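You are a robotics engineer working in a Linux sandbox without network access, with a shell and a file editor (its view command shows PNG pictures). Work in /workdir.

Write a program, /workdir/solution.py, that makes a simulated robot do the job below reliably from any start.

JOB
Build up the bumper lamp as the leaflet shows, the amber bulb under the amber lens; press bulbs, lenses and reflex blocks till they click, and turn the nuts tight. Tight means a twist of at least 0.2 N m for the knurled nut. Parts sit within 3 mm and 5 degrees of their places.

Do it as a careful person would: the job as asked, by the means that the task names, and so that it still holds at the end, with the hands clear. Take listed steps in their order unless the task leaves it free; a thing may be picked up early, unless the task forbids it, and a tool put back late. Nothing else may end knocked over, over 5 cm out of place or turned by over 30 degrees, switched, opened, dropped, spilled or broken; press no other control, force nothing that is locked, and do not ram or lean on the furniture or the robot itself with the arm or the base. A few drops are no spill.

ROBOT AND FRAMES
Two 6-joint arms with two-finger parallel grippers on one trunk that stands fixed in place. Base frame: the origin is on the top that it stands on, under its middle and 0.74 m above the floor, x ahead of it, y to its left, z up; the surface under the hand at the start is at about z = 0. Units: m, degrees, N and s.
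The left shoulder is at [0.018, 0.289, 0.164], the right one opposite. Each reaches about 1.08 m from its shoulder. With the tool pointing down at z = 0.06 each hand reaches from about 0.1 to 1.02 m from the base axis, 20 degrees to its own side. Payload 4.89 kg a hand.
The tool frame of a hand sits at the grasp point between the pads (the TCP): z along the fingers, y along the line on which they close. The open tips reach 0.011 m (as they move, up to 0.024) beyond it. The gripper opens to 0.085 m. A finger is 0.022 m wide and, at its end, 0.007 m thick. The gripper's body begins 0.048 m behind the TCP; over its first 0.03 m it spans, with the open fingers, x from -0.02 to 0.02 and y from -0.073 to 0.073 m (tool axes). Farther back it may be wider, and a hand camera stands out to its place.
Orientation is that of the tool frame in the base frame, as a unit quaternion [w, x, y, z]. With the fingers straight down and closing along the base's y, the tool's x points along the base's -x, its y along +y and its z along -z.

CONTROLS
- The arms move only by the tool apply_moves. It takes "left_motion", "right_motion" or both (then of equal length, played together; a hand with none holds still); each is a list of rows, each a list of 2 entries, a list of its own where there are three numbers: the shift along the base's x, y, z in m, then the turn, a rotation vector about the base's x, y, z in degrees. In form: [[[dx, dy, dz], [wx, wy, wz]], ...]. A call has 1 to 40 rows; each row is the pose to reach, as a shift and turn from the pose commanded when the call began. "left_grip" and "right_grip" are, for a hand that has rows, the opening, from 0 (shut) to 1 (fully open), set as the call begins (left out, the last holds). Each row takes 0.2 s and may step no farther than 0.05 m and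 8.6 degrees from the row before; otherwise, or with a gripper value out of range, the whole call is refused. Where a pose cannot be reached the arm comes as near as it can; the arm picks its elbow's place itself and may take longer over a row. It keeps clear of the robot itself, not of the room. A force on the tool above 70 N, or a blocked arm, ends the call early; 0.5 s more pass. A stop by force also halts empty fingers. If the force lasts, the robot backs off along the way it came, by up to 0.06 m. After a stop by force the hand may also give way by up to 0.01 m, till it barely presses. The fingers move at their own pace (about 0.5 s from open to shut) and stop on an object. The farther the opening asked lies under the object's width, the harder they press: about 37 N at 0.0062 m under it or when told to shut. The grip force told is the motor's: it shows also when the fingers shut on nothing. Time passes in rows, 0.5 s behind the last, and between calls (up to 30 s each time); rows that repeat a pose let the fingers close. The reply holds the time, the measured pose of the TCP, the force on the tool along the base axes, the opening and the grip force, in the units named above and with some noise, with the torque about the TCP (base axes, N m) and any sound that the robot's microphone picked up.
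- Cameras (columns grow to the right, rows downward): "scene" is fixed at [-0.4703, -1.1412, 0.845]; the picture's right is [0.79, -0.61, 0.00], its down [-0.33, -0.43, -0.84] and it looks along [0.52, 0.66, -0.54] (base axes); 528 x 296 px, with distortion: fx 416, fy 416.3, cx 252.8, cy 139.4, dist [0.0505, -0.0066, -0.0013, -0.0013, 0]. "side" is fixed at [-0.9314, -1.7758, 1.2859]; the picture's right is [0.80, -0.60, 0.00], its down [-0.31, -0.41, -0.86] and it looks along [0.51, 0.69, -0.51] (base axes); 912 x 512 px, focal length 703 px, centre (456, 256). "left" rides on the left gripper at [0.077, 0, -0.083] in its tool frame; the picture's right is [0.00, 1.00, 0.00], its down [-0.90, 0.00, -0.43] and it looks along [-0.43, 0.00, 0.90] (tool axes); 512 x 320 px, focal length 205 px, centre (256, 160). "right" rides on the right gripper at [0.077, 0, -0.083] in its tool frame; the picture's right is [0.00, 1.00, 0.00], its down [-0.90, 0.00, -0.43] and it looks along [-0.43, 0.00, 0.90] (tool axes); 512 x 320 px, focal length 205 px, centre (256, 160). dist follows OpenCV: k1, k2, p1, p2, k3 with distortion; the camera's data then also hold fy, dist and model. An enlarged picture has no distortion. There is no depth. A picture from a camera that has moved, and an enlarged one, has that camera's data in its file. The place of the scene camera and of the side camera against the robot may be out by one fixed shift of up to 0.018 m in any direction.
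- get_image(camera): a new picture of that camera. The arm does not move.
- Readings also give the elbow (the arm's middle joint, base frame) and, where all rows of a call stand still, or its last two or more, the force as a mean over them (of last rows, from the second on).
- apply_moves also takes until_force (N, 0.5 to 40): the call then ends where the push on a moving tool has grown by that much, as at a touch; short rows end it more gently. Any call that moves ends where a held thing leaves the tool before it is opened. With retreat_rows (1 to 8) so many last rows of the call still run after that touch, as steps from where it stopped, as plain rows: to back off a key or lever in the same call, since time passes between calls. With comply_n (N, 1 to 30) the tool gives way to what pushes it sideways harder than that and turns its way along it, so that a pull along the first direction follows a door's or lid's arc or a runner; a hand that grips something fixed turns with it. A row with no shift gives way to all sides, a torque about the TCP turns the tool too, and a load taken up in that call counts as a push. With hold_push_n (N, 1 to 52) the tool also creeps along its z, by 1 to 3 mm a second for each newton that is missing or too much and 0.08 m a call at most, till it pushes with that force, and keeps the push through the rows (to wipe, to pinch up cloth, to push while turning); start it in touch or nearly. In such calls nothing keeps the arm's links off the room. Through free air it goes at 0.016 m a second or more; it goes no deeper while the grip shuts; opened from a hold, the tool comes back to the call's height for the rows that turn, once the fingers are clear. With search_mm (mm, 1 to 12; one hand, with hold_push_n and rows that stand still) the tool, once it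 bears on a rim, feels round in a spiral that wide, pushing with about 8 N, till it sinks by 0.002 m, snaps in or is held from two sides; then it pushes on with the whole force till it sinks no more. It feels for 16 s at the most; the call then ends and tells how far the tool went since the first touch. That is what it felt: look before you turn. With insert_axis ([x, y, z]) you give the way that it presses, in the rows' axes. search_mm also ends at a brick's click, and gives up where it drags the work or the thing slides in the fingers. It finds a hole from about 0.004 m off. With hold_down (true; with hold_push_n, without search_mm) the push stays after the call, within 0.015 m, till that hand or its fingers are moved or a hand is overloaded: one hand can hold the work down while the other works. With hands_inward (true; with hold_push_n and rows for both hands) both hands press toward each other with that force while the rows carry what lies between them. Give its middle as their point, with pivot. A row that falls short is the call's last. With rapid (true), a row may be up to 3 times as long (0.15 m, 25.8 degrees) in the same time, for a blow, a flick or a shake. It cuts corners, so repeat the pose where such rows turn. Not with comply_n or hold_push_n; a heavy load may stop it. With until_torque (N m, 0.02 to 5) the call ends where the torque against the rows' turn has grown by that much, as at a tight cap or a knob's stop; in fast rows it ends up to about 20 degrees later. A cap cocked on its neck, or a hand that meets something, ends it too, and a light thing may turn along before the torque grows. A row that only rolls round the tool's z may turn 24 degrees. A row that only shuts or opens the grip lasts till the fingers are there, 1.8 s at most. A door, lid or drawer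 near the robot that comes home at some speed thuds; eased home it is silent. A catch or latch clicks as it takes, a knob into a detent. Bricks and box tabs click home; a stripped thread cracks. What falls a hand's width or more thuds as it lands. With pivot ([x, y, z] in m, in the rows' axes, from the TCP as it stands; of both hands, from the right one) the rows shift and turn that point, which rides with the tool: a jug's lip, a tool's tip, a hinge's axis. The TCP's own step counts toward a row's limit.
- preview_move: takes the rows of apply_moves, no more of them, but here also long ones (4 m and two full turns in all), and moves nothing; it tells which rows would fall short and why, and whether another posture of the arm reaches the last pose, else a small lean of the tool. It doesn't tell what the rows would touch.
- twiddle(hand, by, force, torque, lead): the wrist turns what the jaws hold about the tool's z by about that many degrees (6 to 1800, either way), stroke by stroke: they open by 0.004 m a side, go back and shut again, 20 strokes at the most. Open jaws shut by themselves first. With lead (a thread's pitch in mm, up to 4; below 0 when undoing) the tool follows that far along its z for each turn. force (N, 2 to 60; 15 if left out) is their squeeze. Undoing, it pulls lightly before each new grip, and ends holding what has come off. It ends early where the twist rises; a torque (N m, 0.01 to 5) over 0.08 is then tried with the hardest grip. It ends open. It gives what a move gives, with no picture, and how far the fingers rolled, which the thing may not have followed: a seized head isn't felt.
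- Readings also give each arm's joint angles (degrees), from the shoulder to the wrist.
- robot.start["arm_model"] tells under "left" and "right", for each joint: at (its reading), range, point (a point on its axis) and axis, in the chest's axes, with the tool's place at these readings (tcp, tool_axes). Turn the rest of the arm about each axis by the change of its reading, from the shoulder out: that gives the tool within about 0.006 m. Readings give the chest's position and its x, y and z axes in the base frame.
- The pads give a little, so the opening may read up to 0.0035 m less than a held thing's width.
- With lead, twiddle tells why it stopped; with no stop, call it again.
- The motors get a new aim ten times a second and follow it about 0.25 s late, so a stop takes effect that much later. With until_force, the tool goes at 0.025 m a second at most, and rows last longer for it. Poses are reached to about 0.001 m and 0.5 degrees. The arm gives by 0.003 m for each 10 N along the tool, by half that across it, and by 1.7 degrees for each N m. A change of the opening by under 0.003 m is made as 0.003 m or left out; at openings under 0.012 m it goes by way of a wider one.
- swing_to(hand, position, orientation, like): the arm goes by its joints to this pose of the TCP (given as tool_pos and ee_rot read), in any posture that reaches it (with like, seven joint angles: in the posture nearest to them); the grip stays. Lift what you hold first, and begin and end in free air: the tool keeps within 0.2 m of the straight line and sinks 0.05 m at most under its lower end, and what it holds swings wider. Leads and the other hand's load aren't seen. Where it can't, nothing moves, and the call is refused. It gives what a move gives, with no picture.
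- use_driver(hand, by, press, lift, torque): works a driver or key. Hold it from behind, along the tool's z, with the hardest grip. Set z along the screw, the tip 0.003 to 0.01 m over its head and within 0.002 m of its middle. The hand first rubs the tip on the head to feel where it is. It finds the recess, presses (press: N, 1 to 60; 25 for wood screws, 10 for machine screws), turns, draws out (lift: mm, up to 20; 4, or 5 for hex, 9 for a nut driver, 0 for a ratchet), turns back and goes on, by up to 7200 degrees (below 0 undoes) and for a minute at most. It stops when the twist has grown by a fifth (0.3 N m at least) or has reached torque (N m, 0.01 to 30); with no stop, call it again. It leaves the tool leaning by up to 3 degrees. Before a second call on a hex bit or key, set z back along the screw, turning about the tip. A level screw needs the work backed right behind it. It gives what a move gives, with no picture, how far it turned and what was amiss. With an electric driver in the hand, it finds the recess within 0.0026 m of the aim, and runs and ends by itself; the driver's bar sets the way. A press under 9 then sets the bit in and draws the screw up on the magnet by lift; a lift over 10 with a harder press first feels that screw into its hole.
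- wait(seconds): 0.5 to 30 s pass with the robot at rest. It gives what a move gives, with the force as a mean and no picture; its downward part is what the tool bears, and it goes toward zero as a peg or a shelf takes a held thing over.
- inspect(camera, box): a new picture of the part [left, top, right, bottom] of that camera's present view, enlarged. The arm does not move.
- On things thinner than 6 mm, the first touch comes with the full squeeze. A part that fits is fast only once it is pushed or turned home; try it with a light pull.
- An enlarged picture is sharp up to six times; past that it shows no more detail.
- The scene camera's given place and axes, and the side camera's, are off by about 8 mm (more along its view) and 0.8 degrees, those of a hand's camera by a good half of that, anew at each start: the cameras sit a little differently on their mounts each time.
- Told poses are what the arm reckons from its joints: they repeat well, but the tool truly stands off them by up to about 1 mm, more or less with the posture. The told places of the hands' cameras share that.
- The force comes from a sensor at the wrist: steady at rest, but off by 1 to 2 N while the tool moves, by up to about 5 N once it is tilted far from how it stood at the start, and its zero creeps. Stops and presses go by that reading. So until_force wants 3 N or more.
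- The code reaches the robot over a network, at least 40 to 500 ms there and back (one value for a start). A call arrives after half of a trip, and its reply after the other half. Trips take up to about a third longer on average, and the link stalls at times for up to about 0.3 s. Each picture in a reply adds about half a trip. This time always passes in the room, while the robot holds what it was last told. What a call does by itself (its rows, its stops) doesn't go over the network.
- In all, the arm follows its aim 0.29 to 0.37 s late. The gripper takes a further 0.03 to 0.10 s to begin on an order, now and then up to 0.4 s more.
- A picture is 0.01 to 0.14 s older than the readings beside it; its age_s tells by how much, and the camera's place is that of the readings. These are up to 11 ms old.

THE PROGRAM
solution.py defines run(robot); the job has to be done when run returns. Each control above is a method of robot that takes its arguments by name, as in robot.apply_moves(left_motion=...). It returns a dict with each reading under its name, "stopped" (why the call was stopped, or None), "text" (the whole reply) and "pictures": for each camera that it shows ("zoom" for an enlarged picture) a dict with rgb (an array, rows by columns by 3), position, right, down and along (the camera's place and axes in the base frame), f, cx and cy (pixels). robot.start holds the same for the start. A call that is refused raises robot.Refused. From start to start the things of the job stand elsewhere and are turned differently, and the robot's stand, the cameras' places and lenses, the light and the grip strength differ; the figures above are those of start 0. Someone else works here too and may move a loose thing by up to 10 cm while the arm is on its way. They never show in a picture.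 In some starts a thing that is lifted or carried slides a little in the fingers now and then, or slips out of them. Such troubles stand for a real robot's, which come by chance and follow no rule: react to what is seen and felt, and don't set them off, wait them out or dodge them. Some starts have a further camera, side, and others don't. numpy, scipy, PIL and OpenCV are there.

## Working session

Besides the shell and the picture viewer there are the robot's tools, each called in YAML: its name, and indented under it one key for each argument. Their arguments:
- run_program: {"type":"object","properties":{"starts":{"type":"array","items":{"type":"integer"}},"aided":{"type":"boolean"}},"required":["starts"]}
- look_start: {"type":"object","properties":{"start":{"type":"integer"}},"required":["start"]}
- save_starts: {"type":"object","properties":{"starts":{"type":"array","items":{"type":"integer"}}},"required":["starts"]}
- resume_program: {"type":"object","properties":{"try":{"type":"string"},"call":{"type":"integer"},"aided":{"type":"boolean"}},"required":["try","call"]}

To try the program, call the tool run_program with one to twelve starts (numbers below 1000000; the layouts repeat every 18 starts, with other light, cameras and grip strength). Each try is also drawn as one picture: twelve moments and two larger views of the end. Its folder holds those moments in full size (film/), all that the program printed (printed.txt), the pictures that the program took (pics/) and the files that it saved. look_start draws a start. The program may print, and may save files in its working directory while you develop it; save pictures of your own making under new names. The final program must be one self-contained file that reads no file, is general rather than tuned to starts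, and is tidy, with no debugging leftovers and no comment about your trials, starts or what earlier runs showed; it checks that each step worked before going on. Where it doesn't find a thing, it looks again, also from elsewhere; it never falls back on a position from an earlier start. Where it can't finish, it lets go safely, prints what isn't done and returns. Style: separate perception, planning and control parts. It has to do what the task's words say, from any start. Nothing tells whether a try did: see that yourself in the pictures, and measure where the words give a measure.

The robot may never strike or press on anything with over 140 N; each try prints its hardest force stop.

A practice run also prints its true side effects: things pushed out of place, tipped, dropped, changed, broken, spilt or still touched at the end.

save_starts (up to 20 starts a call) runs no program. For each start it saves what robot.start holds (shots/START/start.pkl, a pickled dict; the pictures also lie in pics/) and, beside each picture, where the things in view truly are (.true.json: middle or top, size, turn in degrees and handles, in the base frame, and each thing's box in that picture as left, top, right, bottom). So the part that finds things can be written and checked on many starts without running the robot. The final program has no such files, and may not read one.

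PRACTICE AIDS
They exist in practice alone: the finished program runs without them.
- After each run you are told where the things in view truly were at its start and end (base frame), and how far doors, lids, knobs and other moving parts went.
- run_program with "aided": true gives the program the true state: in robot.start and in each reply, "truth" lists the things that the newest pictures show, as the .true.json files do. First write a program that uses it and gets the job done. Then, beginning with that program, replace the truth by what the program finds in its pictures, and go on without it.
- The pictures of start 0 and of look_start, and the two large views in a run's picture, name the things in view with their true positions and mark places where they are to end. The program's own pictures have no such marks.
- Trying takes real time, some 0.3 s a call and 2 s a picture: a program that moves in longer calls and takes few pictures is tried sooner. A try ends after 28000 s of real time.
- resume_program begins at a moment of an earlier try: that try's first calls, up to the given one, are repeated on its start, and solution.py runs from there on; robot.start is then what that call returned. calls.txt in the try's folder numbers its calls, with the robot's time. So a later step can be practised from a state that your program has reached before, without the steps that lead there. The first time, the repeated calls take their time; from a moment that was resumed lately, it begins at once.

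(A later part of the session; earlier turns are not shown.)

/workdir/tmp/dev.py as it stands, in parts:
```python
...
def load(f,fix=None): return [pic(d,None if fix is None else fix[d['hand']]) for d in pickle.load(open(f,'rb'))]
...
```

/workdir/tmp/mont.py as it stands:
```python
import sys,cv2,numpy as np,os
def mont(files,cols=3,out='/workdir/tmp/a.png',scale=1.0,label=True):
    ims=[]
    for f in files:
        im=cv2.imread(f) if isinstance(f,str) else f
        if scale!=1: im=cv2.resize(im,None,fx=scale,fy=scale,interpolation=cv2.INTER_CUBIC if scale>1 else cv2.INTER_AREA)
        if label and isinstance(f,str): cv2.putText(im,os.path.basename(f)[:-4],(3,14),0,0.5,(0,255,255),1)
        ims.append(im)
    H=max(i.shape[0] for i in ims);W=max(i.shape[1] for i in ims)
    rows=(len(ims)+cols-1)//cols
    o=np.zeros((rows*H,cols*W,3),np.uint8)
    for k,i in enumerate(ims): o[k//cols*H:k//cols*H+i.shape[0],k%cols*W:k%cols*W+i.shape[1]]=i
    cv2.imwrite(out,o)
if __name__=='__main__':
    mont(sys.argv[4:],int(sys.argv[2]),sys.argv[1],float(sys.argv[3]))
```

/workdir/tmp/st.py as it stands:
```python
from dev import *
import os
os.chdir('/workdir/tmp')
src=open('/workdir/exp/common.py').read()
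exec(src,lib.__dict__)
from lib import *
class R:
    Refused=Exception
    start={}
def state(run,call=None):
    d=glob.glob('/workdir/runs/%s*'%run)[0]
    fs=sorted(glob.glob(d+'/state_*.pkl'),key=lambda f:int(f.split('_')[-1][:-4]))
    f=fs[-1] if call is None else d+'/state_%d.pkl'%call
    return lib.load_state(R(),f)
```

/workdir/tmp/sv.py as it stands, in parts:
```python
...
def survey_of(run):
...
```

```bash
cd /workdir && cat tmp/sv.py tmp/t33.py tmp/dev.py && ls runs/029_start222 | head -30 && ls runs/029_start222/pics | head -40 && grep -v -E " down False| shut |STATE" runs/029_start222/log.txt | head -50 | cut -c1-220
```

```text
from st import *
import json,re,ast
def readings_at(d):
    out={};last=None
    for line in open(d+'/replies.txt'):
        if line.startswith('#'): n=int(line.split()[0][1:]); out[n]=last
        else:
            last={}
            for part in line.split('|'):
                if ': ' in part:
                    k,v=part.strip().split(': ',1)
                    try: last[k]=ast.literal_eval(v)
                    except Exception: pass
            out[n]=last
    return out
def survey_of(run):
    d=glob.glob('/workdir/runs/%s'%run)[0]
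    first=min(int(f.split('_')[-1][:-4]) for f in glob.glob(d+'/state_*.pkl'))
    rig=state(run,first); R=readings_at(d); ps=[]
    firstzoom=min(int(os.path.basename(f)[:3]) for f in glob.glob(d+'/pics/*_zoom.json'))
    calls=[int(l.split()[0][1:]) for l in open(d+'/replies.txt') if 'get_image' in l]
    for f in sorted(glob.glob(d+'/pics/0*_[lr]*.json')):
        n=int(os.path.basename(f)[:3])
        if n==0 or n>firstzoom or 'true' in f: continue
        hand='left' if 'left' in f else 'right'; rig.readings.update(R[calls[len(ps)]]); arm=rig.arms[HANDS.index(hand)]
        data=json.load(open(f)); data['rgb']=cv2.imread(f[:-4]+'png')[:,:,::-1]
        ps.append(Picture(data,arm.camera_fix,hand,arm.tool,arm.opening,rig.rods(arm,arm.joints,rig.other(arm).joints)))
    return rig,ps
from sv import *
for run in sys.argv[1:]:
    rig,ps=survey_of(run); w=rig.world; s=Survey(ps,w.bench()); known=[t for t in w.things if t.kind in(HOUSING,LEAFLET,BEZEL)]
    t0=time.time(); out=[]
    for kind in PROPS:
        fit=s.find(kind,known); out.append('%s %.2f %.2f %s'%(kind.name,fit.score,fit.seen,(to_step(fit.pose)*U)[[0,1,5]].round()) if fit else None)
        if fit and fit.score>.3: known.append(Thing(kind,fit.pose))
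    print(run,len(ps),*out,'%.1fs'%(time.time()-t0))
    if len(sys.argv)<3: print([(to_step(a)*U).round() for a in s.likely_poses(PROPS[0],known[:3],6)])
import sys,pickle,glob,time; sys.path[:0]=['/workdir','/workdir/tmp']
from lib import *
import lib
from mont import mont
np.set_printoptions(precision=2,suppress=True,linewidth=200)
U=np.array([1e3,1e3,1e3,1,1,1])
def pic(d,fix=None):
    t=d['told']
    p=Picture(dict(rgb=d['rgb'],right=t[:3,0],down=t[:3,1],along=t[:3,2],position=t[:3,3],f=d['f'],cx=d['centre'][0]+.5,cy=d['centre'][1]+.5),np.eye(4),d['hand'],d['tool'],d['opening'],d['rods'])
    p.pose=d['pose'] if fix is None else p.told@fix
    p.name=d.get('name'); p.extra=d
    return p
def load(f,fix=None): return [pic(d,None if fix is None else fix[d['hand']]) for d in pickle.load(open(f,'rb'))]
def draw(p,items,scale=1,gain=1,count=200,text=None,others=()):
    im=np.clip(p.rgb[:,:,::-1]*float(gain),0,255).astype(np.uint8)
    if scale!=1: im=cv2.resize(im,None,fx=scale,fy=scale,interpolation=cv2.INTER_CUBIC)
    im=np.ascontiguousarray(im)
    for sh,at in items:
        pts,n,t=edge_points(sh,at,p,count); pts=pts[p.shows(pts,others)]
        for u in p.project(pts): cv2.circle(im,tuple((((u+.5)*scale-.5)*16).round().astype(int).tolist()),12,(0,255,0),-1,cv2.LINE_AA,4)
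    if text: cv2.putText(im,text,(3,14),0,0.5,(0,255,255),1)
    return im
calls.txt
film
film.png
kept.pkl
log.txt
pics
printed.txt
replies.txt
solution.py
state_83.pkl
000_left.json
000_left.png
000_right.json
000_right.png
000_scene.json
000_scene.png
000_side.json
000_side.png
006_right.json
006_right.png
008_right.json
008_right.png
011_right.json
011_right.png
013_right.json
013_right.png
016_right.json
016_right.png
020_left.json
020_left.png
022_left.json
022_left.png
025_left.json
025_left.png
027_left.json
027_left.png
030_left.json
030_left.png
035_zoom.json
035_zoom.png
037_zoom.json
037_zoom.png
039_zoom.json
039_zoom.png
042_zoom.json
042_zoom.png
045_zoom.json
045_zoom.png
049_zoom.json
049_zoom.png
  77 #38 calibration right [-2.0 -3.6 4.8 0.0 -0.0 -0.1] [250.5 150.4 0.3 0.0 -0.0 90.0] 6
  77 #38 (white red amber)
 106 #53 calibration left [-0.2 1.7 -5.2 0.1 0.1 -0.1] [249.0 150.1 0.1 0.0 0.1 89.8] 6
 106 #53 (white red amber)
 117 #53 leaflet (0.38 [503.3 109.5 0.2 -0.0 0.1 -80.5])
 125 #53 bezel (0.79 [374.2 102.4 15.1 0.6 -1.0 99.9])
 138 #53 parts box (0.39 [700.0 -416.3 0.0 -0.0 -0.1 -175.5])
 140 #53 bulb stand None
 150 #53 bezel rest (0.18 [689.1 -286.0 -0.0 0.0 0.0 3.1])
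 159 #55 spot [0.32 -0.328 0.012] None
 160 #56 spot [0.284 -0.216 0.012] None
 161 #57 spot [0.384 -0.132 0.012] None
 164 #59 spot [0.048 -0.124 0.012] None
 165 #60 spot [0.144 -0.136 0.012] None
 168 #62 spot [0.592 -0.272 0.012] None
 169 #63 spot [0.528 -0.152 0.012] None
 171 #65 spot [0.576 -0.116 0.012] None
 178 #66 spot [0.34 0.044 0.012] (reflector 0.0254 0.7733 [375.3 -2.0 17.5 64.4 76.4 76.4])
 180 #67 spot [0.384 0.044 0.012] None
 182 #69 spot [0.608 -0.108 0.012] None
 187 #71 spot [0.1 0.008 0.012] None
 195 #73 spot [0.536 -0.12 0.012] (reflector 0.1886 0.725 [549.5 -111.1 10.1 -0.0 -0.0 92.3])
 196 #74 spot [0.468 -0.224 0.012] None
 199 #76 spot [0.576 -0.344 0.012] None
 205 #78 spot [0.064 -0.32 0.012] None
 209 #80 spot [0.2 0.368 0.012] None
 212 #82 spot [0.368 0.096 0.012] None
 213 #83 spot [0.368 0.152 0.012] None
 214 #83 ===== reflector -64
 248 #106 spot [0.32 -0.328 0.012] (amber lens 0.9069 1 [318.8 -337.4 21.8 78.6 52.8 52.9])
 248 #106 ADD amber lens [318.8 -337.4 21.8 78.6 52.8 52.9] [0.003931 1 -0.002326] (amber lamp lens [0.8108 0.6151 -0.1823] 68 90)
 250 #107 spot [0.284 -0.216 0.012] (nut 0.9351 1 [284.0 -216.6 7.7 -0.0 0.0 -1.7])
 250 #107 ADD nut [284.0 -216.6 7.7 -0.0 0.0 -1.7] [-6.89e-05 -0.0006166 1] (knurled nut [0.9721 0.4118 -0.3172] 19 0)
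 253 #109 spot [0.048 -0.124 0.012] (red lens 0.8564 1 [51.8 -125.8 22.0 79.3 51.4 51.2])
 253 #109 ADD red lens [51.8 -125.8 22.0 79.3 51.4 51.2] [0.0003184 1 -0.004621] (red lamp lens [0.8154 0.205 -0.01066] -114 90)
 256 #110 spot [0.148 -0.128 0.012] (reflex block 0.8062 1 [146.4 -134.3 13.0 -0.2 0.1 155.2])
 256 #110 ADD reflex block [146.4 -134.3 13.0 -0.2 0.1 155.2] [-0.002596 0.00069 1] (red reflex block [1.438 0.6558 -0.04865] 155 0)
 264 #112 spot [0.604 -0.112 0.012] (reflector 0.3745 0.779 [552.2 -113.1 17.5 68.1 71.1 71.1])
 271 #114 spot [0.5522 -0.1131 0.01748] (reflector 0.3658 1 [607.4 -137.1 17.5 89.8 7.8 7.8])
 308 #114 fallen (reflector 0.2148 1 [597.6 -140.4 17.6 28.5 -111.2 -111.1])
 323 #115 spot [0.588 -0.284 0.012] (reflector 0.04732 1 [601.3 -263.3 25.8 -54.9 77.3 54.9])
 326 #117 spot [0.56 -0.112 0.012] (reflector 0.5123 1 [555.4 -123.4 17.5 68.1 71.2 71.1])
 331 #119 spot [0.5554 -0.1234 0.01753] (reflector 0.3609 1 [542.3 -132.5 17.5 86.1 30.9 30.8])
 337 #122 spot [0.5423 -0.1325 0.01752] (reflector 0.6834 1 [539.5 -124.9 17.5 68.3 71.4 71.0])
 337 #122 ADD reflector [539.5 -124.9 17.5 68.3 71.4 71.0] [-0.0002912 1 -0.00562] (knurled nut [70.49 101.1 9.491] 81 0)
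 338 #123 spot [0.468 -0.224 0.012] (nut 0.9533 1 [469.4 -225.8 7.7 -0.0 -0.0 0.4])
 338 #123 ADD nut [469.4 -225.8 7.7 -0.0 -0.0 0.4] [0.0001413 -3.069e-05 1] (knurled nut [0.3979 0.1774 -0.3165] 81 0)
 342 #124 spot [0.384 -0.128 0.012] (white lens 0.7141 1 [371.7 -123.8 22.2 89.8 -2.2 -2.3])
 342 #124 ADD white lens [371.7 -123.8 22.2 89.8 -2.2 -2.3] [-0.001245 1 0.002905] (white lamp lens [0.6657 0.1683 0.1838] 177 90)
 347 #126 spot [0.1 0.008 0.012] (reflex block 0.9228 0.9625 [107.4 11.2 13.0 -0.0 -0.0 102.8])
```

```bash
cd /workdir/tmp && cat mont.py st.py; cat > t40.py <<'E'
from sv import *
rig,ps=survey_of(sys.argv[1])
ims=[p.rgb[:,:,::-1] for p in ps]
rows=[np.hstack((ims+[ims[0]*0]*3)[i:i+3]) for i in range(0,len(ims),3)]
cv2.imwrite('/workdir/tmp/a.png',np.vstack(rows))
E
python3 t40.py 029_start222
```

```text
import sys,cv2,numpy as np,os
def mont(files,cols=3,out='/workdir/tmp/a.png',scale=1.0,label=True):
    ims=[]
    for f in files:
        im=cv2.imread(f) if isinstance(f,str) else f
        if scale!=1: im=cv2.resize(im,None,fx=scale,fy=scale,interpolation=cv2.INTER_CUBIC if scale>1 else cv2.INTER_AREA)
        if label and isinstance(f,str): cv2.putText(im,os.path.basename(f)[:-4],(3,14),0,0.5,(0,255,255),1)
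        ims.append(im)
    H=max(i.shape[0] for i in ims);W=max(i.shape[1] for i in ims)
    rows=(len(ims)+cols-1)//cols
    o=np.zeros((rows*H,cols*W,3),np.uint8)
    for k,i in enumerate(ims): o[k//cols*H:k//cols*H+i.shape[0],k%cols*W:k%cols*W+i.shape[1]]=i
    cv2.imwrite(out,o)
if __name__=='__main__':
    mont(sys.argv[4:],int(sys.argv[2]),sys.argv[1],float(sys.argv[3]))
from dev import *
import os
os.chdir('/workdir/tmp')
src=open('/workdir/exp/common.py').read()
exec(src,lib.__dict__)
from lib import *
class R:
    Refused=Exception
    start={}
def state(run,call=None):
    d=glob.glob('/workdir/runs/%s*'%run)[0]
    fs=sorted(glob.glob(d+'/state_*.pkl'),key=lambda f:int(f.split('_')[-1][:-4]))
    f=fs[-1] if call is None else d+'/state_%d.pkl'%call
    return lib.load_state(R(),f)
```

View /workdir/tmp/a.png

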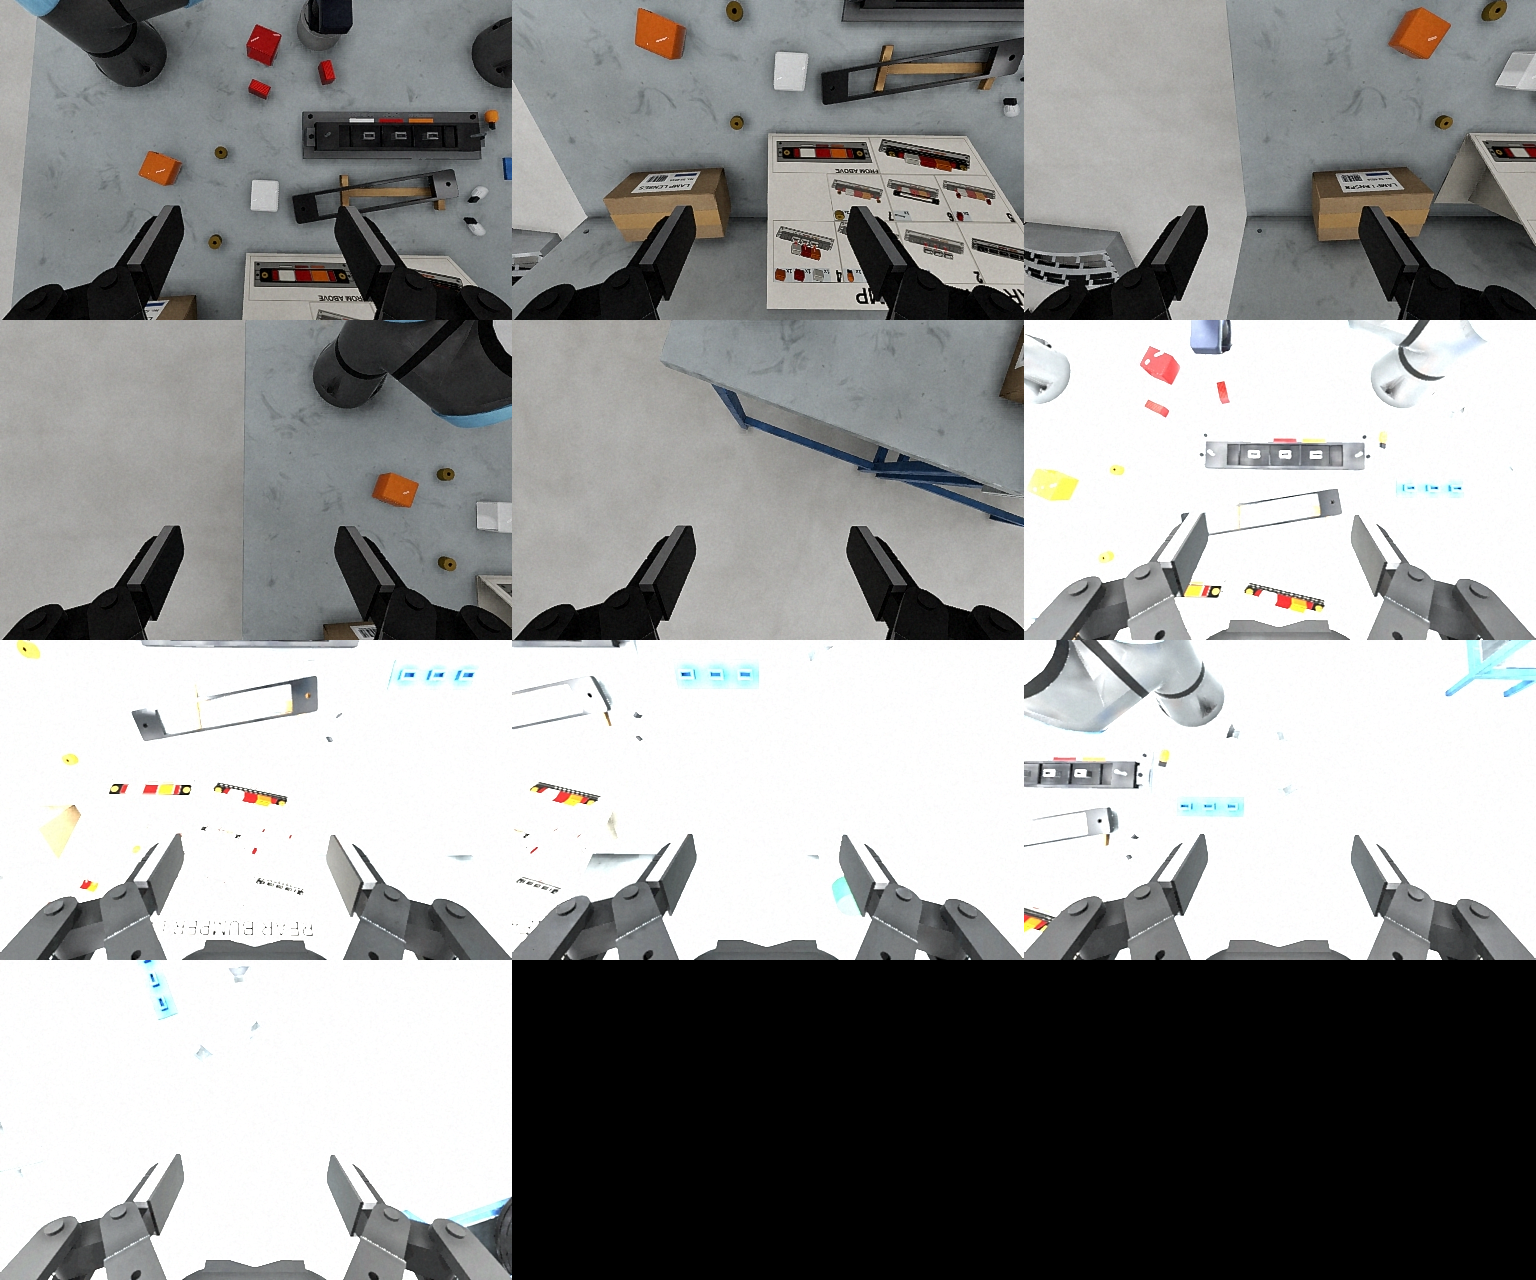

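```bash
cd /workdir/tmp && cat > t41.py <<'E'
import cv2,glob,json,numpy as np,sys,os
from mont import mont
d='/workdir/runs/029_start222/pics/'
fs=sorted(glob.glob(d+'*.png'))
for f in fs[:70]:
    im=cv2.imread(f); j=json.load(open(f[:-3]+'json'))
    print(os.path.basename(f),int(np.median(im)),round((im.min(axis=2)>245).mean(),2),np.round(j['position'],2), end=' | ')
mont([d+'000_left.png',d+'000_right.png',d+'000_scene.png']+[f for f in fs if 'zoom' in f][5:14],3,scale=0.8)
E
python3 t41.py; cat /workdir/runs/029_start222/pics/000_left.json
```

```text
000_left.png 254 0.78 [0.32 0.46 0.43] | 000_right.png 123 0.0 [ 0.4  -0.03  0.45] | 000_scene.png 142 0.0 [ 0.86 -0.3   0.78] | 000_side.png 143 0.0 [-0.05  0.03  1.14] | 006_right.png 128 0.0 [ 0.34 -0.14  0.45] | 008_right.png 136 0.0 [ 0.34 -0.16  0.42] | 011_right.png 138 0.0 [ 0.34 -0.56  0.42] | 013_right.png 138 0.0 [ 0.33 -0.62  0.45] | 016_right.png 161 0.0 [ 0.21 -0.78  0.44] | 020_left.png 254 0.74 [0.33 0.14 0.45] | 022_left.png 255 0.8 [0.34 0.16 0.42] | 025_left.png 255 0.82 [0.34 0.56 0.42] | 027_left.png 254 0.72 [0.33 0.62 0.45] | 030_left.png 255 0.84 [0.21 0.78 0.44] | 035_zoom.png 82 0.0 [0.25 0.15 0.27] | 037_zoom.png 85 0.0 [0.13 0.15 0.23] | 039_zoom.png 128 0.0 [0.2  0.08 0.25] | 042_zoom.png 122 0.0 [0.2  0.23 0.25] | 045_zoom.png 121 0.0 [0.25 0.02 0.23] | 049_zoom.png 112 0.0 [0.25 0.29 0.23] | 055_zoom.png 254 0.64 [0.25 0.15 0.27] | 057_zoom.png 254 0.65 [0.12 0.15 0.23] | 059_zoom.png 254 0.74 [0.2  0.08 0.25] | 062_zoom.png 254 0.76 [0.2  0.22 0.25] | 064_zoom.png 254 0.78 [0.25 0.01 0.23] | 068_zoom.png 254 0.74 [0.25 0.29 0.23] | 071_zoom.png 255 0.76 [ 0.2  -0.33  0.32] | 072_zoom.png 255 0.96 [ 0.2  -0.33  0.32] | 073_zoom.png 255 0.92 [ 0.2  -0.33  0.32] | 075_zoom.png 255 0.83 [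 0.01 -0.24  0.32] | 076_zoom.png 255 0.88 [ 0.01 -0.24  0.32] | 079_zoom.png 255 0.98 [ 0.47 -0.27  0.32] | 080_zoom.png 255 0.95 [ 0.47 -0.27  0.32] | 082_zoom.png 255 0.95 [ 0.48 -0.18  0.32] | 083_zoom.png 254 0.8 [ 0.48 -0.18  0.32] | 084_zoom.png 254 0.79 [ 0.48 -0.18  0.32] | 086_zoom.png 255 0.96 [ 0.57 -0.22  0.32] | 089_zoom.png 254 0.76 [0.06 0.12 0.32] | 092_zoom.png 255 0.9 [ 0.42 -0.12  0.32] | 093_zoom.png 255 0.96 [ 0.41 -0.12  0.32] | 095_zoom.png 255 0.93 [ 0.39 -0.34  0.28] | 098_zoom.png 255 0.87 [-0.04 -0.25  0.32] | 1001_zoom.png 126 0.0 [-0.09 -0.22  0.28] | 1003_zoom.png 138 0.0 [ 0.06 -0.18  0.28] | 1005_zoom.png 90 0.0 [0.24 0.12 0.32] | 1006_zoom.png 93 0.0 [0.24 0.12 0.32] | 1007_zoom.png 107 0.0 [0.24 0.12 0.32] | 1008_zoom.png 105 0.0 [0.24 0.12 0.32] | 100_zoom.png 255 0.92 [0.24 0.26 0.32] | 1010_right.png 129 0.0 [ 0.46 -0.34  0.37] | 1011_zoom.png 105 0.0 [ 0.46 -0.34  0.37] | 1013_zoom.png 118 0.0 [ 0.46 -0.34  0.32] | 1015_zoom.png 90 0.0 [ 0.47 -0.32  0.24] | 1017_zoom.png 91 0.0 [ 0.47 -0.32  0.24] | 1019_right.png 124 0.0 [ 0.34 -0.16  0.42] | 1021_right.png 144 0.0 [ 0.34 -0.56  0.42] | 1024_left.png 255 0.79 [0.34 0.16 0.42] | 1026_left.png 254 0.76 [0.33 0.14 0.45] | 1028_left.png 255 0.81 [0.34 0.56 0.42] | 1030_left.png 254 0.72 [0.33 0.62 0.45] | 1032_left.png 255 0.84 [0.21 0.78 0.44] | 1035_right.png 133 0.0 [ 0.34 -0.14  0.45] | 1037_right.png 151 0.0 [ 0.33 -0.62  0.45] | 1039_right.png 167 0.0 [ 0.21 -0.78  0.44] | 103_zoom.png 254 0.78 [0.25 0.1  0.32] | 1041_right.png 130 0.0 [ 0.34 -0.14  0.45] | 1043_right.png 129 0.0 [ 0.34 -0.16  0.42] | 1045_right.png 139 0.0 [ 0.34 -0.56  0.42] | 1047_right.png 148 0.0 [ 0.34 -0.62  0.45] | 1049_right.png 156 0.0 [ 0.21 -0.78  0.44] | {"position": [0.3183, 0.4595, 0.4296], "right":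 [-0.0004, 1.0, -0.0015], "down": [0.903, 0.001, 0.4297], "along": [0.4297, -0.0012, -0.903], "f": 205.4, "cx": 256.0, "cy": 160.0, "age_s": 0.045}
```

View /workdir/tmp/a.png

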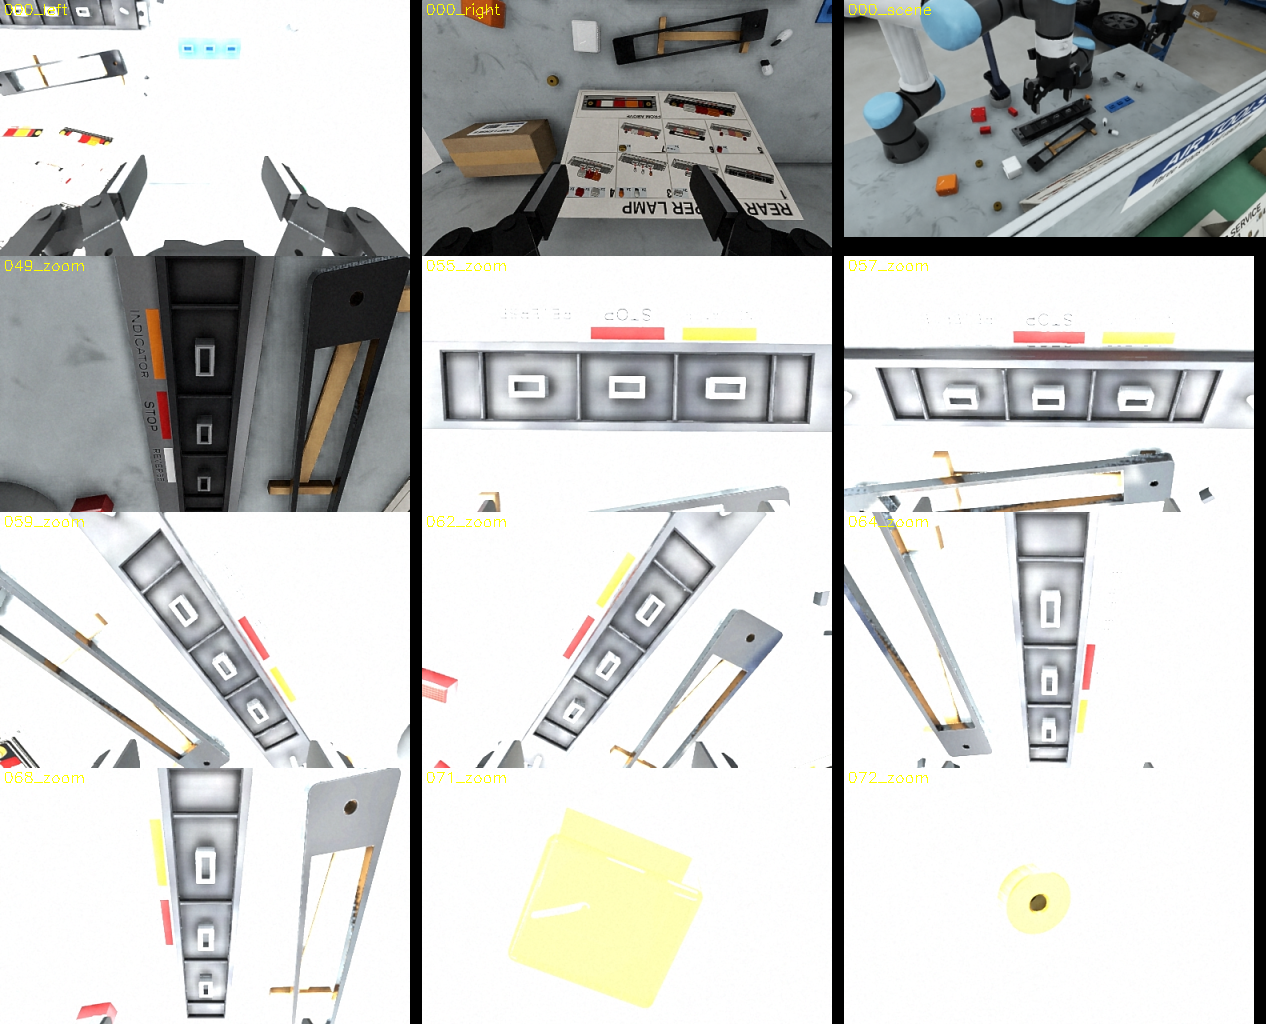

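```bash
cd /workdir && ls shots | sort -n | tr '\n' ' '; cat > tmp/t42.py <<'E'
import cv2,glob,numpy as np,sys,os
rows=[]
for d in sorted(glob.glob('/workdir/shots/*'),key=lambda s:int(s.split('/')[-1]))+sorted(glob.glob('/workdir/runs/0*')):
    out=[]
    for c in ('left','right','scene','side'):
        f=glob.glob(d+'/pics/000_%s.png'%c)
        if not f: out.append((-1,0)); continue
        im=cv2.imread(f[0]); out.append((int(np.median(im)),round(float((im.min(axis=2)>245).mean()),2)))
    rows.append((os.path.basename(d),out))
a=np.array([[o[0] for o in r[1]] for r in rows])
print(len(rows)); print(np.percentile(a[:,:2],[0,2,10,50,90,98,100]))
for n,o in rows:
    if max(o[0][0],o[1][0])>175 or min(o[0][0],o[1][0])<70 or o[2][0]>200 or o[3][0]>200: print(n,o)
E
python3 tmp/t42.py
```

```text
0 1 2 3 4 5 6 7 8 9 10 11 12 13 14 15 16 17 91
[ -1.   -1.   90.  117.  138.8 148.  254. ]
014_start7 [(-1, 0), (-1, 0), (-1, 0), (-1, 0)]
015_start7 [(-1, 0), (-1, 0), (-1, 0), (-1, 0)]
016_start7 [(-1, 0), (-1, 0), (-1, 0), (-1, 0)]
017_start7 [(-1, 0), (-1, 0), (-1, 0), (-1, 0)]
018_start7 [(-1, 0), (-1, 0), (-1, 0), (-1, 0)]
019_start7 [(-1, 0), (-1, 0), (-1, 0), (-1, 0)]
024_start20 [(-1, 0), (-1, 0), (-1, 0), (-1, 0)]
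029_start222 [(254, 0.78), (123, 0.0), (142, 0.0), (143, 0.0)]
```

save_starts:
  starts: [222,240,258,276,294,312,330,348,301,302,303,304,305,306,307,308,309,310,311,313]

```text
shots/222: start.pkl, pics/000_scene.true.json, pics/000_right.true.json, pics/000_left.true.json, pics/000_side.true.json
shots/240: start.pkl, pics/000_scene.true.json, pics/000_right.true.json, pics/000_left.true.json, pics/000_side.true.json
shots/258: start.pkl, pics/000_scene.true.json, pics/000_right.true.json, pics/000_left.true.json, pics/000_side.true.json
shots/276: start.pkl, pics/000_scene.true.json, pics/000_right.true.json, pics/000_left.true.json, pics/000_side.true.json
shots/294: start.pkl, pics/000_scene.true.json, pics/000_right.true.json, pics/000_left.true.json, pics/000_side.true.json
shots/312: start.pkl, pics/000_scene.true.json, pics/000_right.true.json, pics/000_left.true.json, pics/000_side.true.json
shots/330: start.pkl, pics/000_scene.true.json, pics/000_right.true.json, pics/000_left.true.json, pics/000_side.true.json
shots/348: start.pkl, pics/000_scene.true.json, pics/000_right.true.json, pics/000_left.true.json, pics/000_side.true.json
shots/301: start.pkl, pics/000_scene.true.json, pics/000_right.true.json, pics/000_left.true.json, pics/000_side.true.json
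shots/302: start.pkl, pics/000_scene.true.json, pics/000_right.true.json, pics/000_left.true.json, pics/000_side.true.json
shots/303: start.pkl, pics/000_scene.true.json, pics/000_right.true.json, pics/000_left.true.json, pics/000_side.true.json
shots/304: start.pkl, pics/000_scene.true.json, pics/000_right.true.json, pics/000_left.true.json, pics/000_side.true.json
shots/305: start.pkl, pics/000_scene.true.json, pics/000_right.true.json, pics/000_left.true.json, pics/000_side.true.json
shots/306: start.pkl, pics/000_scene.true.json, pics/000_right.true.json, pics/000_left.true.json, pics/000_side.true.json
shots/307: start.pkl, pics/000_scene.true.json, pics/000_right.true.json, pics/000_left.true.json, pics/000_side.true.json
shots/308: start.pkl, pics/000_scene.true.json, pics/000_right.true.json, pics/000_left.true.json, pics/000_side.true.json
shots/309: start.pkl, pics/000_scene.true.json, pics/000_right.true.json, pics/000_left.true.json, pics/000_side.true.json
shots/310: start.pkl, pics/000_scene.true.json, pics/000_right.true.json, pics/000_left.true.json, pics/000_side.true.json
shots/311: start.pkl, pics/000_scene.true.json, pics/000_right.true.json, pics/000_left.true.json, pics/000_side.true.json
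shots/313: start.pkl, pics/000_scene.true.json, pics/000_right.true.json, pics/000_left.true.json, pics/000_side.true.json
```

```bash
cd /workdir && python3 tmp/t42.py | grep -v "(-1, 0), (-1, 0), (-1"
```

```text
111
[ -1.    -1.    93.   118.   139.   151.16 254.  ]
222 [(254, 0.78), (123, 0.0), (142, 0.0), (143, 0.0)]
029_start222 [(254, 0.78), (123, 0.0), (142, 0.0), (143, 0.0)]
```

save_starts:
  starts: [314,315,316,317,318,319,320,321,322,323,324,325,326,327,328,329,331,332,333,334]

```text
shots/314: start.pkl, pics/000_scene.true.json, pics/000_right.true.json, pics/000_left.true.json, pics/000_side.true.json
shots/315: start.pkl, pics/000_scene.true.json, pics/000_right.true.json, pics/000_left.true.json, pics/000_side.true.json
shots/316: start.pkl, pics/000_scene.true.json, pics/000_right.true.json, pics/000_left.true.json, pics/000_side.true.json
shots/317: start.pkl, pics/000_scene.true.json, pics/000_right.true.json, pics/000_left.true.json, pics/000_side.true.json
shots/318: start.pkl, pics/000_scene.true.json, pics/000_right.true.json, pics/000_left.true.json, pics/000_side.true.json
shots/319: start.pkl, pics/000_scene.true.json, pics/000_right.true.json, pics/000_left.true.json, pics/000_side.true.json
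shots/320: start.pkl, pics/000_scene.true.json, pics/000_right.true.json, pics/000_left.true.json, pics/000_side.true.json
shots/321: start.pkl, pics/000_scene.true.json, pics/000_right.true.json, pics/000_left.true.json, pics/000_side.true.json
shots/322: start.pkl, pics/000_scene.true.json, pics/000_right.true.json, pics/000_left.true.json, pics/000_side.true.json
shots/323: start.pkl, pics/000_scene.true.json, pics/000_right.true.json, pics/000_left.true.json, pics/000_side.true.json
shots/324: start.pkl, pics/000_scene.true.json, pics/000_right.true.json, pics/000_left.true.json, pics/000_side.true.json
shots/325: start.pkl, pics/000_scene.true.json, pics/000_right.true.json, pics/000_left.true.json, pics/000_side.true.json
shots/326: start.pkl, pics/000_scene.true.json, pics/000_right.true.json, pics/000_left.true.json, pics/000_side.true.json
shots/327: start.pkl, pics/000_scene.true.json, pics/000_right.true.json, pics/000_left.true.json, pics/000_side.true.json
shots/328: start.pkl, pics/000_scene.true.json, pics/000_right.true.json, pics/000_left.true.json, pics/000_side.true.json
shots/329: start.pkl, pics/000_scene.true.json, pics/000_right.true.json, pics/000_left.true.json, pics/000_side.true.json
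shots/331: start.pkl, pics/000_scene.true.json, pics/000_right.true.json, pics/000_left.true.json, pics/000_side.true.json
shots/332: start.pkl, pics/000_scene.true.json, pics/000_right.true.json, pics/000_left.true.json, pics/000_side.true.json
shots/333: start.pkl, pics/000_scene.true.json, pics/000_right.true.json, pics/000_left.true.json, pics/000_side.true.json
shots/334: start.pkl, pics/000_scene.true.json, pics/000_right.true.json, pics/000_left.true.json, pics/000_side.true.json
```

save_starts:
  starts: [335,336,337,338,339,340,341,342,343,344,345,346,347,349,350,351,352,353,354,355]

```text
shots/335: start.pkl, pics/000_scene.true.json, pics/000_right.true.json, pics/000_left.true.json, pics/000_side.true.json
shots/336: start.pkl, pics/000_scene.true.json, pics/000_right.true.json, pics/000_left.true.json, pics/000_side.true.json
shots/337: start.pkl, pics/000_scene.true.json, pics/000_right.true.json, pics/000_left.true.json, pics/000_side.true.json
shots/338: start.pkl, pics/000_scene.true.json, pics/000_right.true.json, pics/000_left.true.json, pics/000_side.true.json
shots/339: start.pkl, pics/000_scene.true.json, pics/000_right.true.json, pics/000_left.true.json, pics/000_side.true.json
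shots/340: start.pkl, pics/000_scene.true.json, pics/000_right.true.json, pics/000_left.true.json, pics/000_side.true.json
shots/341: start.pkl, pics/000_scene.true.json, pics/000_right.true.json, pics/000_left.true.json, pics/000_side.true.json
shots/342: start.pkl, pics/000_scene.true.json, pics/000_right.true.json, pics/000_left.true.json, pics/000_side.true.json
shots/343: start.pkl, pics/000_scene.true.json, pics/000_right.true.json, pics/000_left.true.json, pics/000_side.true.json
shots/344: start.pkl, pics/000_scene.true.json, pics/000_right.true.json, pics/000_left.true.json, pics/000_side.true.json
shots/345: start.pkl, pics/000_scene.true.json, pics/000_right.true.json, pics/000_left.true.json, pics/000_side.true.json
shots/346: start.pkl, pics/000_scene.true.json, pics/000_right.true.json, pics/000_left.true.json, pics/000_side.true.json
shots/347: start.pkl, pics/000_scene.true.json, pics/000_right.true.json, pics/000_left.true.json, pics/000_side.true.json
shots/349: start.pkl, pics/000_scene.true.json, pics/000_right.true.json, pics/000_left.true.json, pics/000_side.true.json
shots/350: start.pkl, pics/000_scene.true.json, pics/000_right.true.json, pics/000_left.true.json, pics/000_side.true.json
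shots/351: start.pkl, pics/000_scene.true.json, pics/000_right.true.json, pics/000_left.true.json, pics/000_side.true.json
shots/352: start.pkl, pics/000_scene.true.json, pics/000_right.true.json, pics/000_left.true.json, pics/000_side.true.json
shots/353: start.pkl, pics/000_scene.true.json, pics/000_right.true.json, pics/000_left.true.json, pics/000_side.true.json
shots/354: start.pkl, pics/000_scene.true.json, pics/000_right.true.json, pics/000_left.true.json, pics/000_side.true.json
shots/355: start.pkl, pics/000_scene.true.json, pics/000_right.true.json, pics/000_left.true.json, pics/000_side.true.json
```

```bash
cd /workdir && python3 tmp/t42.py | grep -v "(-1, 0), (-1, 0), (-1"
```

```text
151
[ -1.    -1.    93.   119.   140.9  153.96 254.  ]
222 [(254, 0.78), (123, 0.0), (142, 0.0), (143, 0.0)]
029_start222 [(254, 0.78), (123, 0.0), (142, 0.0), (143, 0.0)]
```

```bash
cd /workdir && cat src/80_work.py src/90_job.py
```

```text
FIRM_SQUEEZE = 0.0065
NUT_TORQUE, THREAD_PITCH, THREAD_TURNS = 0.32, 1.0, 6


class Worker:
    """Takes parts, carries them and makes them fast."""

    def __init__(self, rig, scout):
        self.rig, self.world, self.scout, self.planner = rig, rig.world, scout, Planner(rig)
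        self.held = None  # the arm, the thing and the grasp
        self.clicks_before = 0

    def bring(self, seat, by_bench=False):
        """Brings a part of the seat's kind into the seat, by way of the bench where it has to be taken anew."""
        for _ in range(40):
            thing, leg = self.choose(seat, by_bench)
            note("leg", thing.kind.name, leg and (leg.arm.hand, leg.final, leg.cost, leg.grasp.play, leg.grasp.tool, leg.place))
            try:
                if leg is None and self.held:
                    self.put_away()
                elif leg is None:
                    raise Lost(thing, "lies where no grasp was found for it")
                elif not self.held:
                    self.take(thing, leg)
                else:
                    self.deliver(leg, seat)
                    if leg.final:
                        return thing
            except NoWay:
                note("no way")
                leg.arm.bar(withdrawn((leg.place if self.held else thing.pose) @ leg.grasp.tool, 0.003))
                continue
            if by_bench and not self.held and thing.kind is BEZEL:
                raise Lost(thing, "has to be measured from end to end")
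            by_bench = by_bench and bool(self.held)
        raise Trouble(f"the {seat.kind.name} did not get to its seat")

    def choose(self, seat, by_bench):
        """The part that is easiest to bring, and the carry to begin with."""
        if self.held:
            arm, thing, grasp = self.held
            return thing, self.planner.best_leg(thing, seat, (arm, grasp), by_bench or thing.in_doubt)
        options = []
        for thing in sorted(self.world.loose(seat.kind), key=lambda t: np.linalg.norm(t.at - self.world.housing.at)):
            if thing.in_doubt:
                self.scout.find_top(thing)
            leg = self.planner.best_leg(thing, seat, by_bench=thing.in_doubt)
            if (leg and leg.final) or box_distance(thing.at, self.world.over_housing()) < 0:
                return thing, leg
            options.append((thing, leg))
        return min(options, key=lambda option: option[1].cost if option[1] else np.inf)

    def take(self, thing, leg):
        """Looks at the part from just above it and grips it, unless it lies otherwise than planned for."""
        arm, planned = leg.arm, thing.pose @ leg.grasp.tool
        from_side = self.scout.side_pictures(thing, arm) if leg.final and thing.kind in BULBS else []
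        self.rig.travel(arm, withdrawn(planned, HOVER), grip=leg.grasp.opening, onward=[planned])
        self.scout.refit(thing, self.rig.picture(arm, thing.corners(0.01)), from_side)
        grasps = tight_grasps(thing) if leg.grasp.play == TIGHT_PLAY else grasps_for(thing)
        grasp = min(grasps, key=lambda g: np.dot(gap_between(thing.pose @ g.tool, planned), [1, 0.001]))
        target = thing.pose @ grasp.tool
        far, angle = gap_between(target, planned)
        if far > 0.7 * grasp.play or angle > 6:
            return
        arm.go(arm.aim_for(withdrawn(target, 0.035)))
        touched = arm.feel(target, 6, 0.005)
        note("down", touched, step_between(target, arm.tool))
        if touched and arm.tool[2, 3] > target[2, 3] + 0.003:
            arm.bar(arm.tool)
            arm.go(withdrawn(arm.aim, HOVER))
            raise Lost(thing, "could not be reached: the fingers met something")
        arm.set_grip(max(0.0, grasp.width - FIRM_SQUEEZE))
        note("shut", arm.opening, grasp.width)
        if not arm.grips(grasp.width):
            arm.set_grip(grasp.opening)
            arm.go(withdrawn(arm.aim, HOVER))
            raise Lost(thing, "was not gripped as planned")
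        self.held = arm, thing, dataclasses.replace(grasp, cost=0.0)
        arm.rise(HOVER)

    def check_hold(self):
        """Keeps track of the held part, and tells if it is no longer between the pads."""
        arm, thing, grasp = self.held
        thing.pose = arm.tool @ inverse(grasp.tool)
        if not arm.grips(grasp.width):
            self.held = None
            arm.set_grip(grasp.opening)
            arm.rise(HOVER)
            raise Lost(thing, "slipped out of the fingers")

    def deliver(self, leg, seat):
        """Carries the held part to the leg's place and leaves it there."""
        arm, thing, grasp = self.held
        place, height = leg.place, HOVER
        if leg.final:
            place = self.rig.as_seen_by(arm, place)
            height = seat.poses(arm.housing)[0][2, 3] + FITTINGS[thing.kind].hover * MM - place[2, 3]
        above = raised(place @ grasp.tool, height + SAG * leg.final)
        self.rig.travel(arm, above, load=load_balls(thing.kind, grasp), without=[thing])
        if leg.final:
            self.insert(place, height)
        else:
            self.look_in_hand()
            self.set_down(place)

    def look_in_hand(self):
        """Measures how the part sits between the pads. Tells whether it looks at all as it should."""
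        self.check_hold()
        arm, thing, grasp = self.held
        picture = self.rig.picture(arm, thing.corners(0.01))
        fit = held_fit(thing.kind, thing.pose, picture)
        keep("held", [picture], kind=thing.kind.name, at=fit.pose, start=thing.pose, housing=arm.housing)
        note("in hand", fit.score, fit.seen, inverse(arm.tool) @ fit.pose @ grasp.tool)
        if fit.score > 0.5:
            thing.pose, grasp.tool = fit.pose, inverse(fit.pose) @ arm.tool
        return fit.score > 0.28

    def set_down(self, place):
        arm, thing, grasp = self.held
        target = place @ grasp.tool
        arm.go(arm.aim_for(raised(target, 0.04)))
        touched = arm.feel(raised(target, 0.008), 4, 0.005) or arm.feel(raised(target, -0.004), 4, 0.002)
        note("set down", touched, step_between(target, arm.tool))
        self.check_hold()
        if arm.tool[2, 3] > target[2, 3] + 0.006:
            self.world.unclear.append(place[:3, 3])
            arm.rise(HOVER)
            raise Trouble("something lies where the part was to be set down")
        self.let_go(place, grasp.opening)

    def let_go(self, place, opening):
        arm, thing, _ = self.held
        self.held, thing.pose = None, place
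        arm.set_grip(opening)
        arm.rise(HOVER)

    def put_away(self):
        """Leaves the held part on a free spot of the bench, or else on what is right under it."""
        arm, thing, grasp = self.held
        try:
            self.deliver(self.planner.leg_to_bench(arm, thing, grasp), None)
        except NoWay:
            self.check_hold()
            arm.feel(raised(arm.tool, -thing.at[2]), 4, 0.003)
            self.let_go(arm.tool @ inverse(grasp.tool), grasp.opening)

    def insert(self, place, hover):
        """Lowers the held part into its seat; where it catches, looks again and then feels for the way in."""
        arm, thing, grasp = self.held
        self.clicks_before = self.rig.clicks()
        for attempt in range(4):
            if not self.look_in_hand():
                break
            if not self.planner.fits_there(arm, thing, place, grasp):
                raise NoWay(f"the hand has no room at the seat as it now holds the {thing.kind.name}")
            target = place @ grasp.tool
            is_in = self.lower(target, hover, feeling=attempt > 0)
            self.check_hold()
            if is_in:
                if thing.kind is not NUT:
                    self.let_go(thing.pose, min(grasp.opening, grasp.width + 0.008))
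                return
            arm.back_off(target[2, 3] + hover - arm.tool[2, 3])
        thing.top_known = False
        raise Stuck(f"the {thing.kind.name} would not go into its seat")

    def lower(self, target, hover, feeling):
        """One try at bringing the tool straight down to its target with the held part. Tells whether it got there."""
        arm, fitting = self.held[0], FITTINGS[self.held[1].kind]
        entry = hover - (fitting.hover - fitting.entry) * MM

        def short():
            return (arm.tool[2, 3] - target[2, 3]) / MM

        arm.go(arm.aim_for(raised(target, hover)))
        if hover - entry > 0.02 and arm.feel(raised(target, entry), fitting.push, 0.005):
            note("caught", step_between(target, arm.tool))
            return False
        arm.go(arm.aim_for(raised(target, entry)))
        for force in (fitting.push, 1.7 * fitting.push):
            arm.feel(raised(target, -0.002), force, 0.001)
            note("pushed", step_between(target, arm.tool), arm.force)
            if short() < 0.7 * fitting.slack:
                return True
        if feeling and short() > fitting.slack:
            arm.play([arm.aim] * 2, hold_push_n=fitting.push + 2, search_mm=3, insert_axis=[0, 0, -1])
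            note("searched", step_between(target, arm.tool))
        return short() < fitting.slack

    def fasten(self, thing, seat):
        """Makes a part that was brought to its seat fast there, and makes sure of it."""
        thing.pose = min(seat.poses(self.world.housing.pose), key=lambda home: gap_between(home, thing.pose)[1])
        if thing.kind is NUT:
            self.screw_down()
        elif not FITTINGS[thing.kind].clicks:
            self.scout.check_seat(thing)
        elif not self.press(thing, self.clicks_before + 1):
            raise Lost(thing, "did not click")
        thing.fitted = True

    def screw_down(self):
        """Turns the held nut down its stud till it is tight. If it binds before it is down, it is begun anew."""
        (arm, thing, _), self.held = self.held, None
        start, turns = arm.tool[:3, 3], 0.0
        for _ in range(14):
            reply = arm.twiddle(by=900, force=15, torque=NUT_TORQUE, lead=THREAD_PITCH)
            note("twiddle", reply["stopped"], reply["fingers rolled"], arm.tool)
            turns += abs(reply["fingers rolled"]) / 360
            if "torque asked for" in str(reply["stopped"]):
                if turns > THREAD_TURNS - 2:
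                    return arm.rise(HOVER)
                arm.twiddle(by=-360 * turns - 90, force=30, lead=-THREAD_PITCH)
                turns = 0.0
            if turns > 2 * THREAD_TURNS:
                break
            arm.go(arm.aim_for(pose(arm.tool[:3, :3], start - min(turns, THREAD_TURNS) * THREAD_PITCH * MM * Z)))
        arm.rise(HOVER)
        raise Lost(thing, "did not run down its stud till tight")

    def press(self, thing, clicks):
        """Presses on a part's top with the shut fingertips, harder and harder, till there are that many clicks."""
        arm, tool = self.reach_top(thing)
        self.scout.check_seat(thing)
        arm.go(arm.aim_for(raised(tool, 0.014)))
        arm.feel(raised(tool, -0.004), 4, 0.0015)
        note("touch", step_between(tool, arm.tool))
        if -0.003 < arm.tool[2, 3] - tool[2, 3] < 0.0045:
            for force in (25, 40):
                if self.rig.clicks() < clicks:
                    arm.feel(raised(tool, -0.02), force, 0.001)
                    note("press", force, step_between(tool, arm.tool), self.rig.clicks() - clicks)
            if self.rig.clicks() < clicks:
                arm.play([arm.aim] * 15, hold_push_n=52)
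                note("press", 52, step_between(tool, arm.tool), self.rig.clicks() - clicks)
        arm.back_off(HOVER)
        return self.rig.clicks() >= clicks

    def reach_top(self, thing):
        """Takes shut fingers to above a part in its seat. Returns the arm and the pose at which they touch it."""
        for arm, tool in self.planner.top_touches(thing):
            tool = self.rig.as_seen_by(arm, tool)
            try:
                self.rig.travel(arm, raised(tool, 0.04), grip=0.0)
                return arm, tool
            except NoWay:
                continue
        raise NoWay(f"the {thing.kind.name} cannot be reached from above")

    def press_loosened(self):
        """If a part has been heard to pop out, presses the fitted ones again until it is back in."""
        pressed = [thing for thing in self.world.things if thing.fitted and FITTINGS[thing.kind].clicks]
        for thing in sorted(pressed, key=lambda thing: np.linalg.norm(thing.at - self.rig.working.tool[:3, 3])):
            if self.rig.clicks() < len(pressed) and self.planner.top_touches(thing):
                self.press(thing, len(pressed))
        if self.rig.clicks() < len(pressed):
            raise Trouble("a part has popped out and could not be pressed in again")


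# ======================================================================================
# The job
# ======================================================================================

def seats_in_order(bay_colours):
    """The leaflet's steps: reflectors, bulbs, lenses, reflex blocks, bezel, nuts."""
    bays = list(zip(BAYS, bay_colours))
    return ([Seat(REFLECTOR, x) for x in BAYS]
            + [Seat(AMBER_BULB if colour == "amber" else CLEAR_BULB, x) for x, colour in bays]
            + [Seat(LENSES[colour], x) for x, colour in bays]
            + [Seat(BLOCK, x) for x in END_BAYS] + [Seat(BEZEL, 0)] + [Seat(NUT, x) for x in STUDS])


class Job:
    def __init__(self, rig):
        self.rig, self.world, self.scout = rig, rig.world, Scout(rig)
        self.worker = Worker(rig, self.scout)

    def begin(self):
        for arm in self.rig.arms:
            arm.rise(max(0.0, 0.35 - arm.tool[2, 3]))
        self.scout.explore()

    def fill(self, seat):
        """Fits a part into the seat, mending what goes wrong on the way."""
        trouble = None
        for arm in self.rig.arms:
            arm.barred.clear()
        for _ in range(12):
            if sum(len(arm.bumps) for arm in self.rig.arms) > 2:
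                raise Trouble("the arms keep meeting things that were not seen")
            try:
                if self.worker.held:
                    self.worker.check_hold()
                if isinstance(trouble, Lost):
                    self.scout.find_again(trouble.thing)
                if not self.world.loose(seat.kind):
                    self.scout.search_bench(seat.kind)
                    self.scout.search_changes(seat.kind, seat.poses(self.world.housing.pose)[0][:3, 3])
                if not self.world.loose(seat.kind):
                    break
                return self.worker.fasten(self.worker.bring(seat, isinstance(trouble, Stuck)), seat)
            except Trouble as latest:
                print(f"While fitting the {seat.kind.name}: {latest}.")
                note("TROUBLE", latest)
                trouble = latest
        found = self.world.loose(seat.kind)
        raise Trouble(f"the {seat.kind.name} could not be {'fitted' if found else 'found'}")

    def finish(self):
        """Empties the hands and takes them away from the work."""
        steps = [self.worker.put_away] if self.worker.held else []
        arms = sorted(self.rig.arms, key=lambda arm: arm is not self.rig.working)
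        for step in steps + [functools.partial(self.rig.stand_aside, arm) for arm in arms]:
            try:
                step()
            except Trouble as trouble:
                print(f"While clearing the hands: {trouble}.")


def run(robot):
    job, seats = Job(Rig(robot, World())), None
    try:
        job.begin()
        seats = seats_in_order(job.world.bay_colours)
        while seats:
            job.fill(seats[0])
            seats.pop(0)
            job.worker.press_loosened()
        print("The lamp is built up.")
    except (Trouble, robot.Refused) as trouble:
        left = "everything" if seats is None else ", ".join(seat.kind.name for seat in seats)
        print(f"Stopped: {trouble}. Not fitted: {left or 'nothing'}.")
    job.finish()
```

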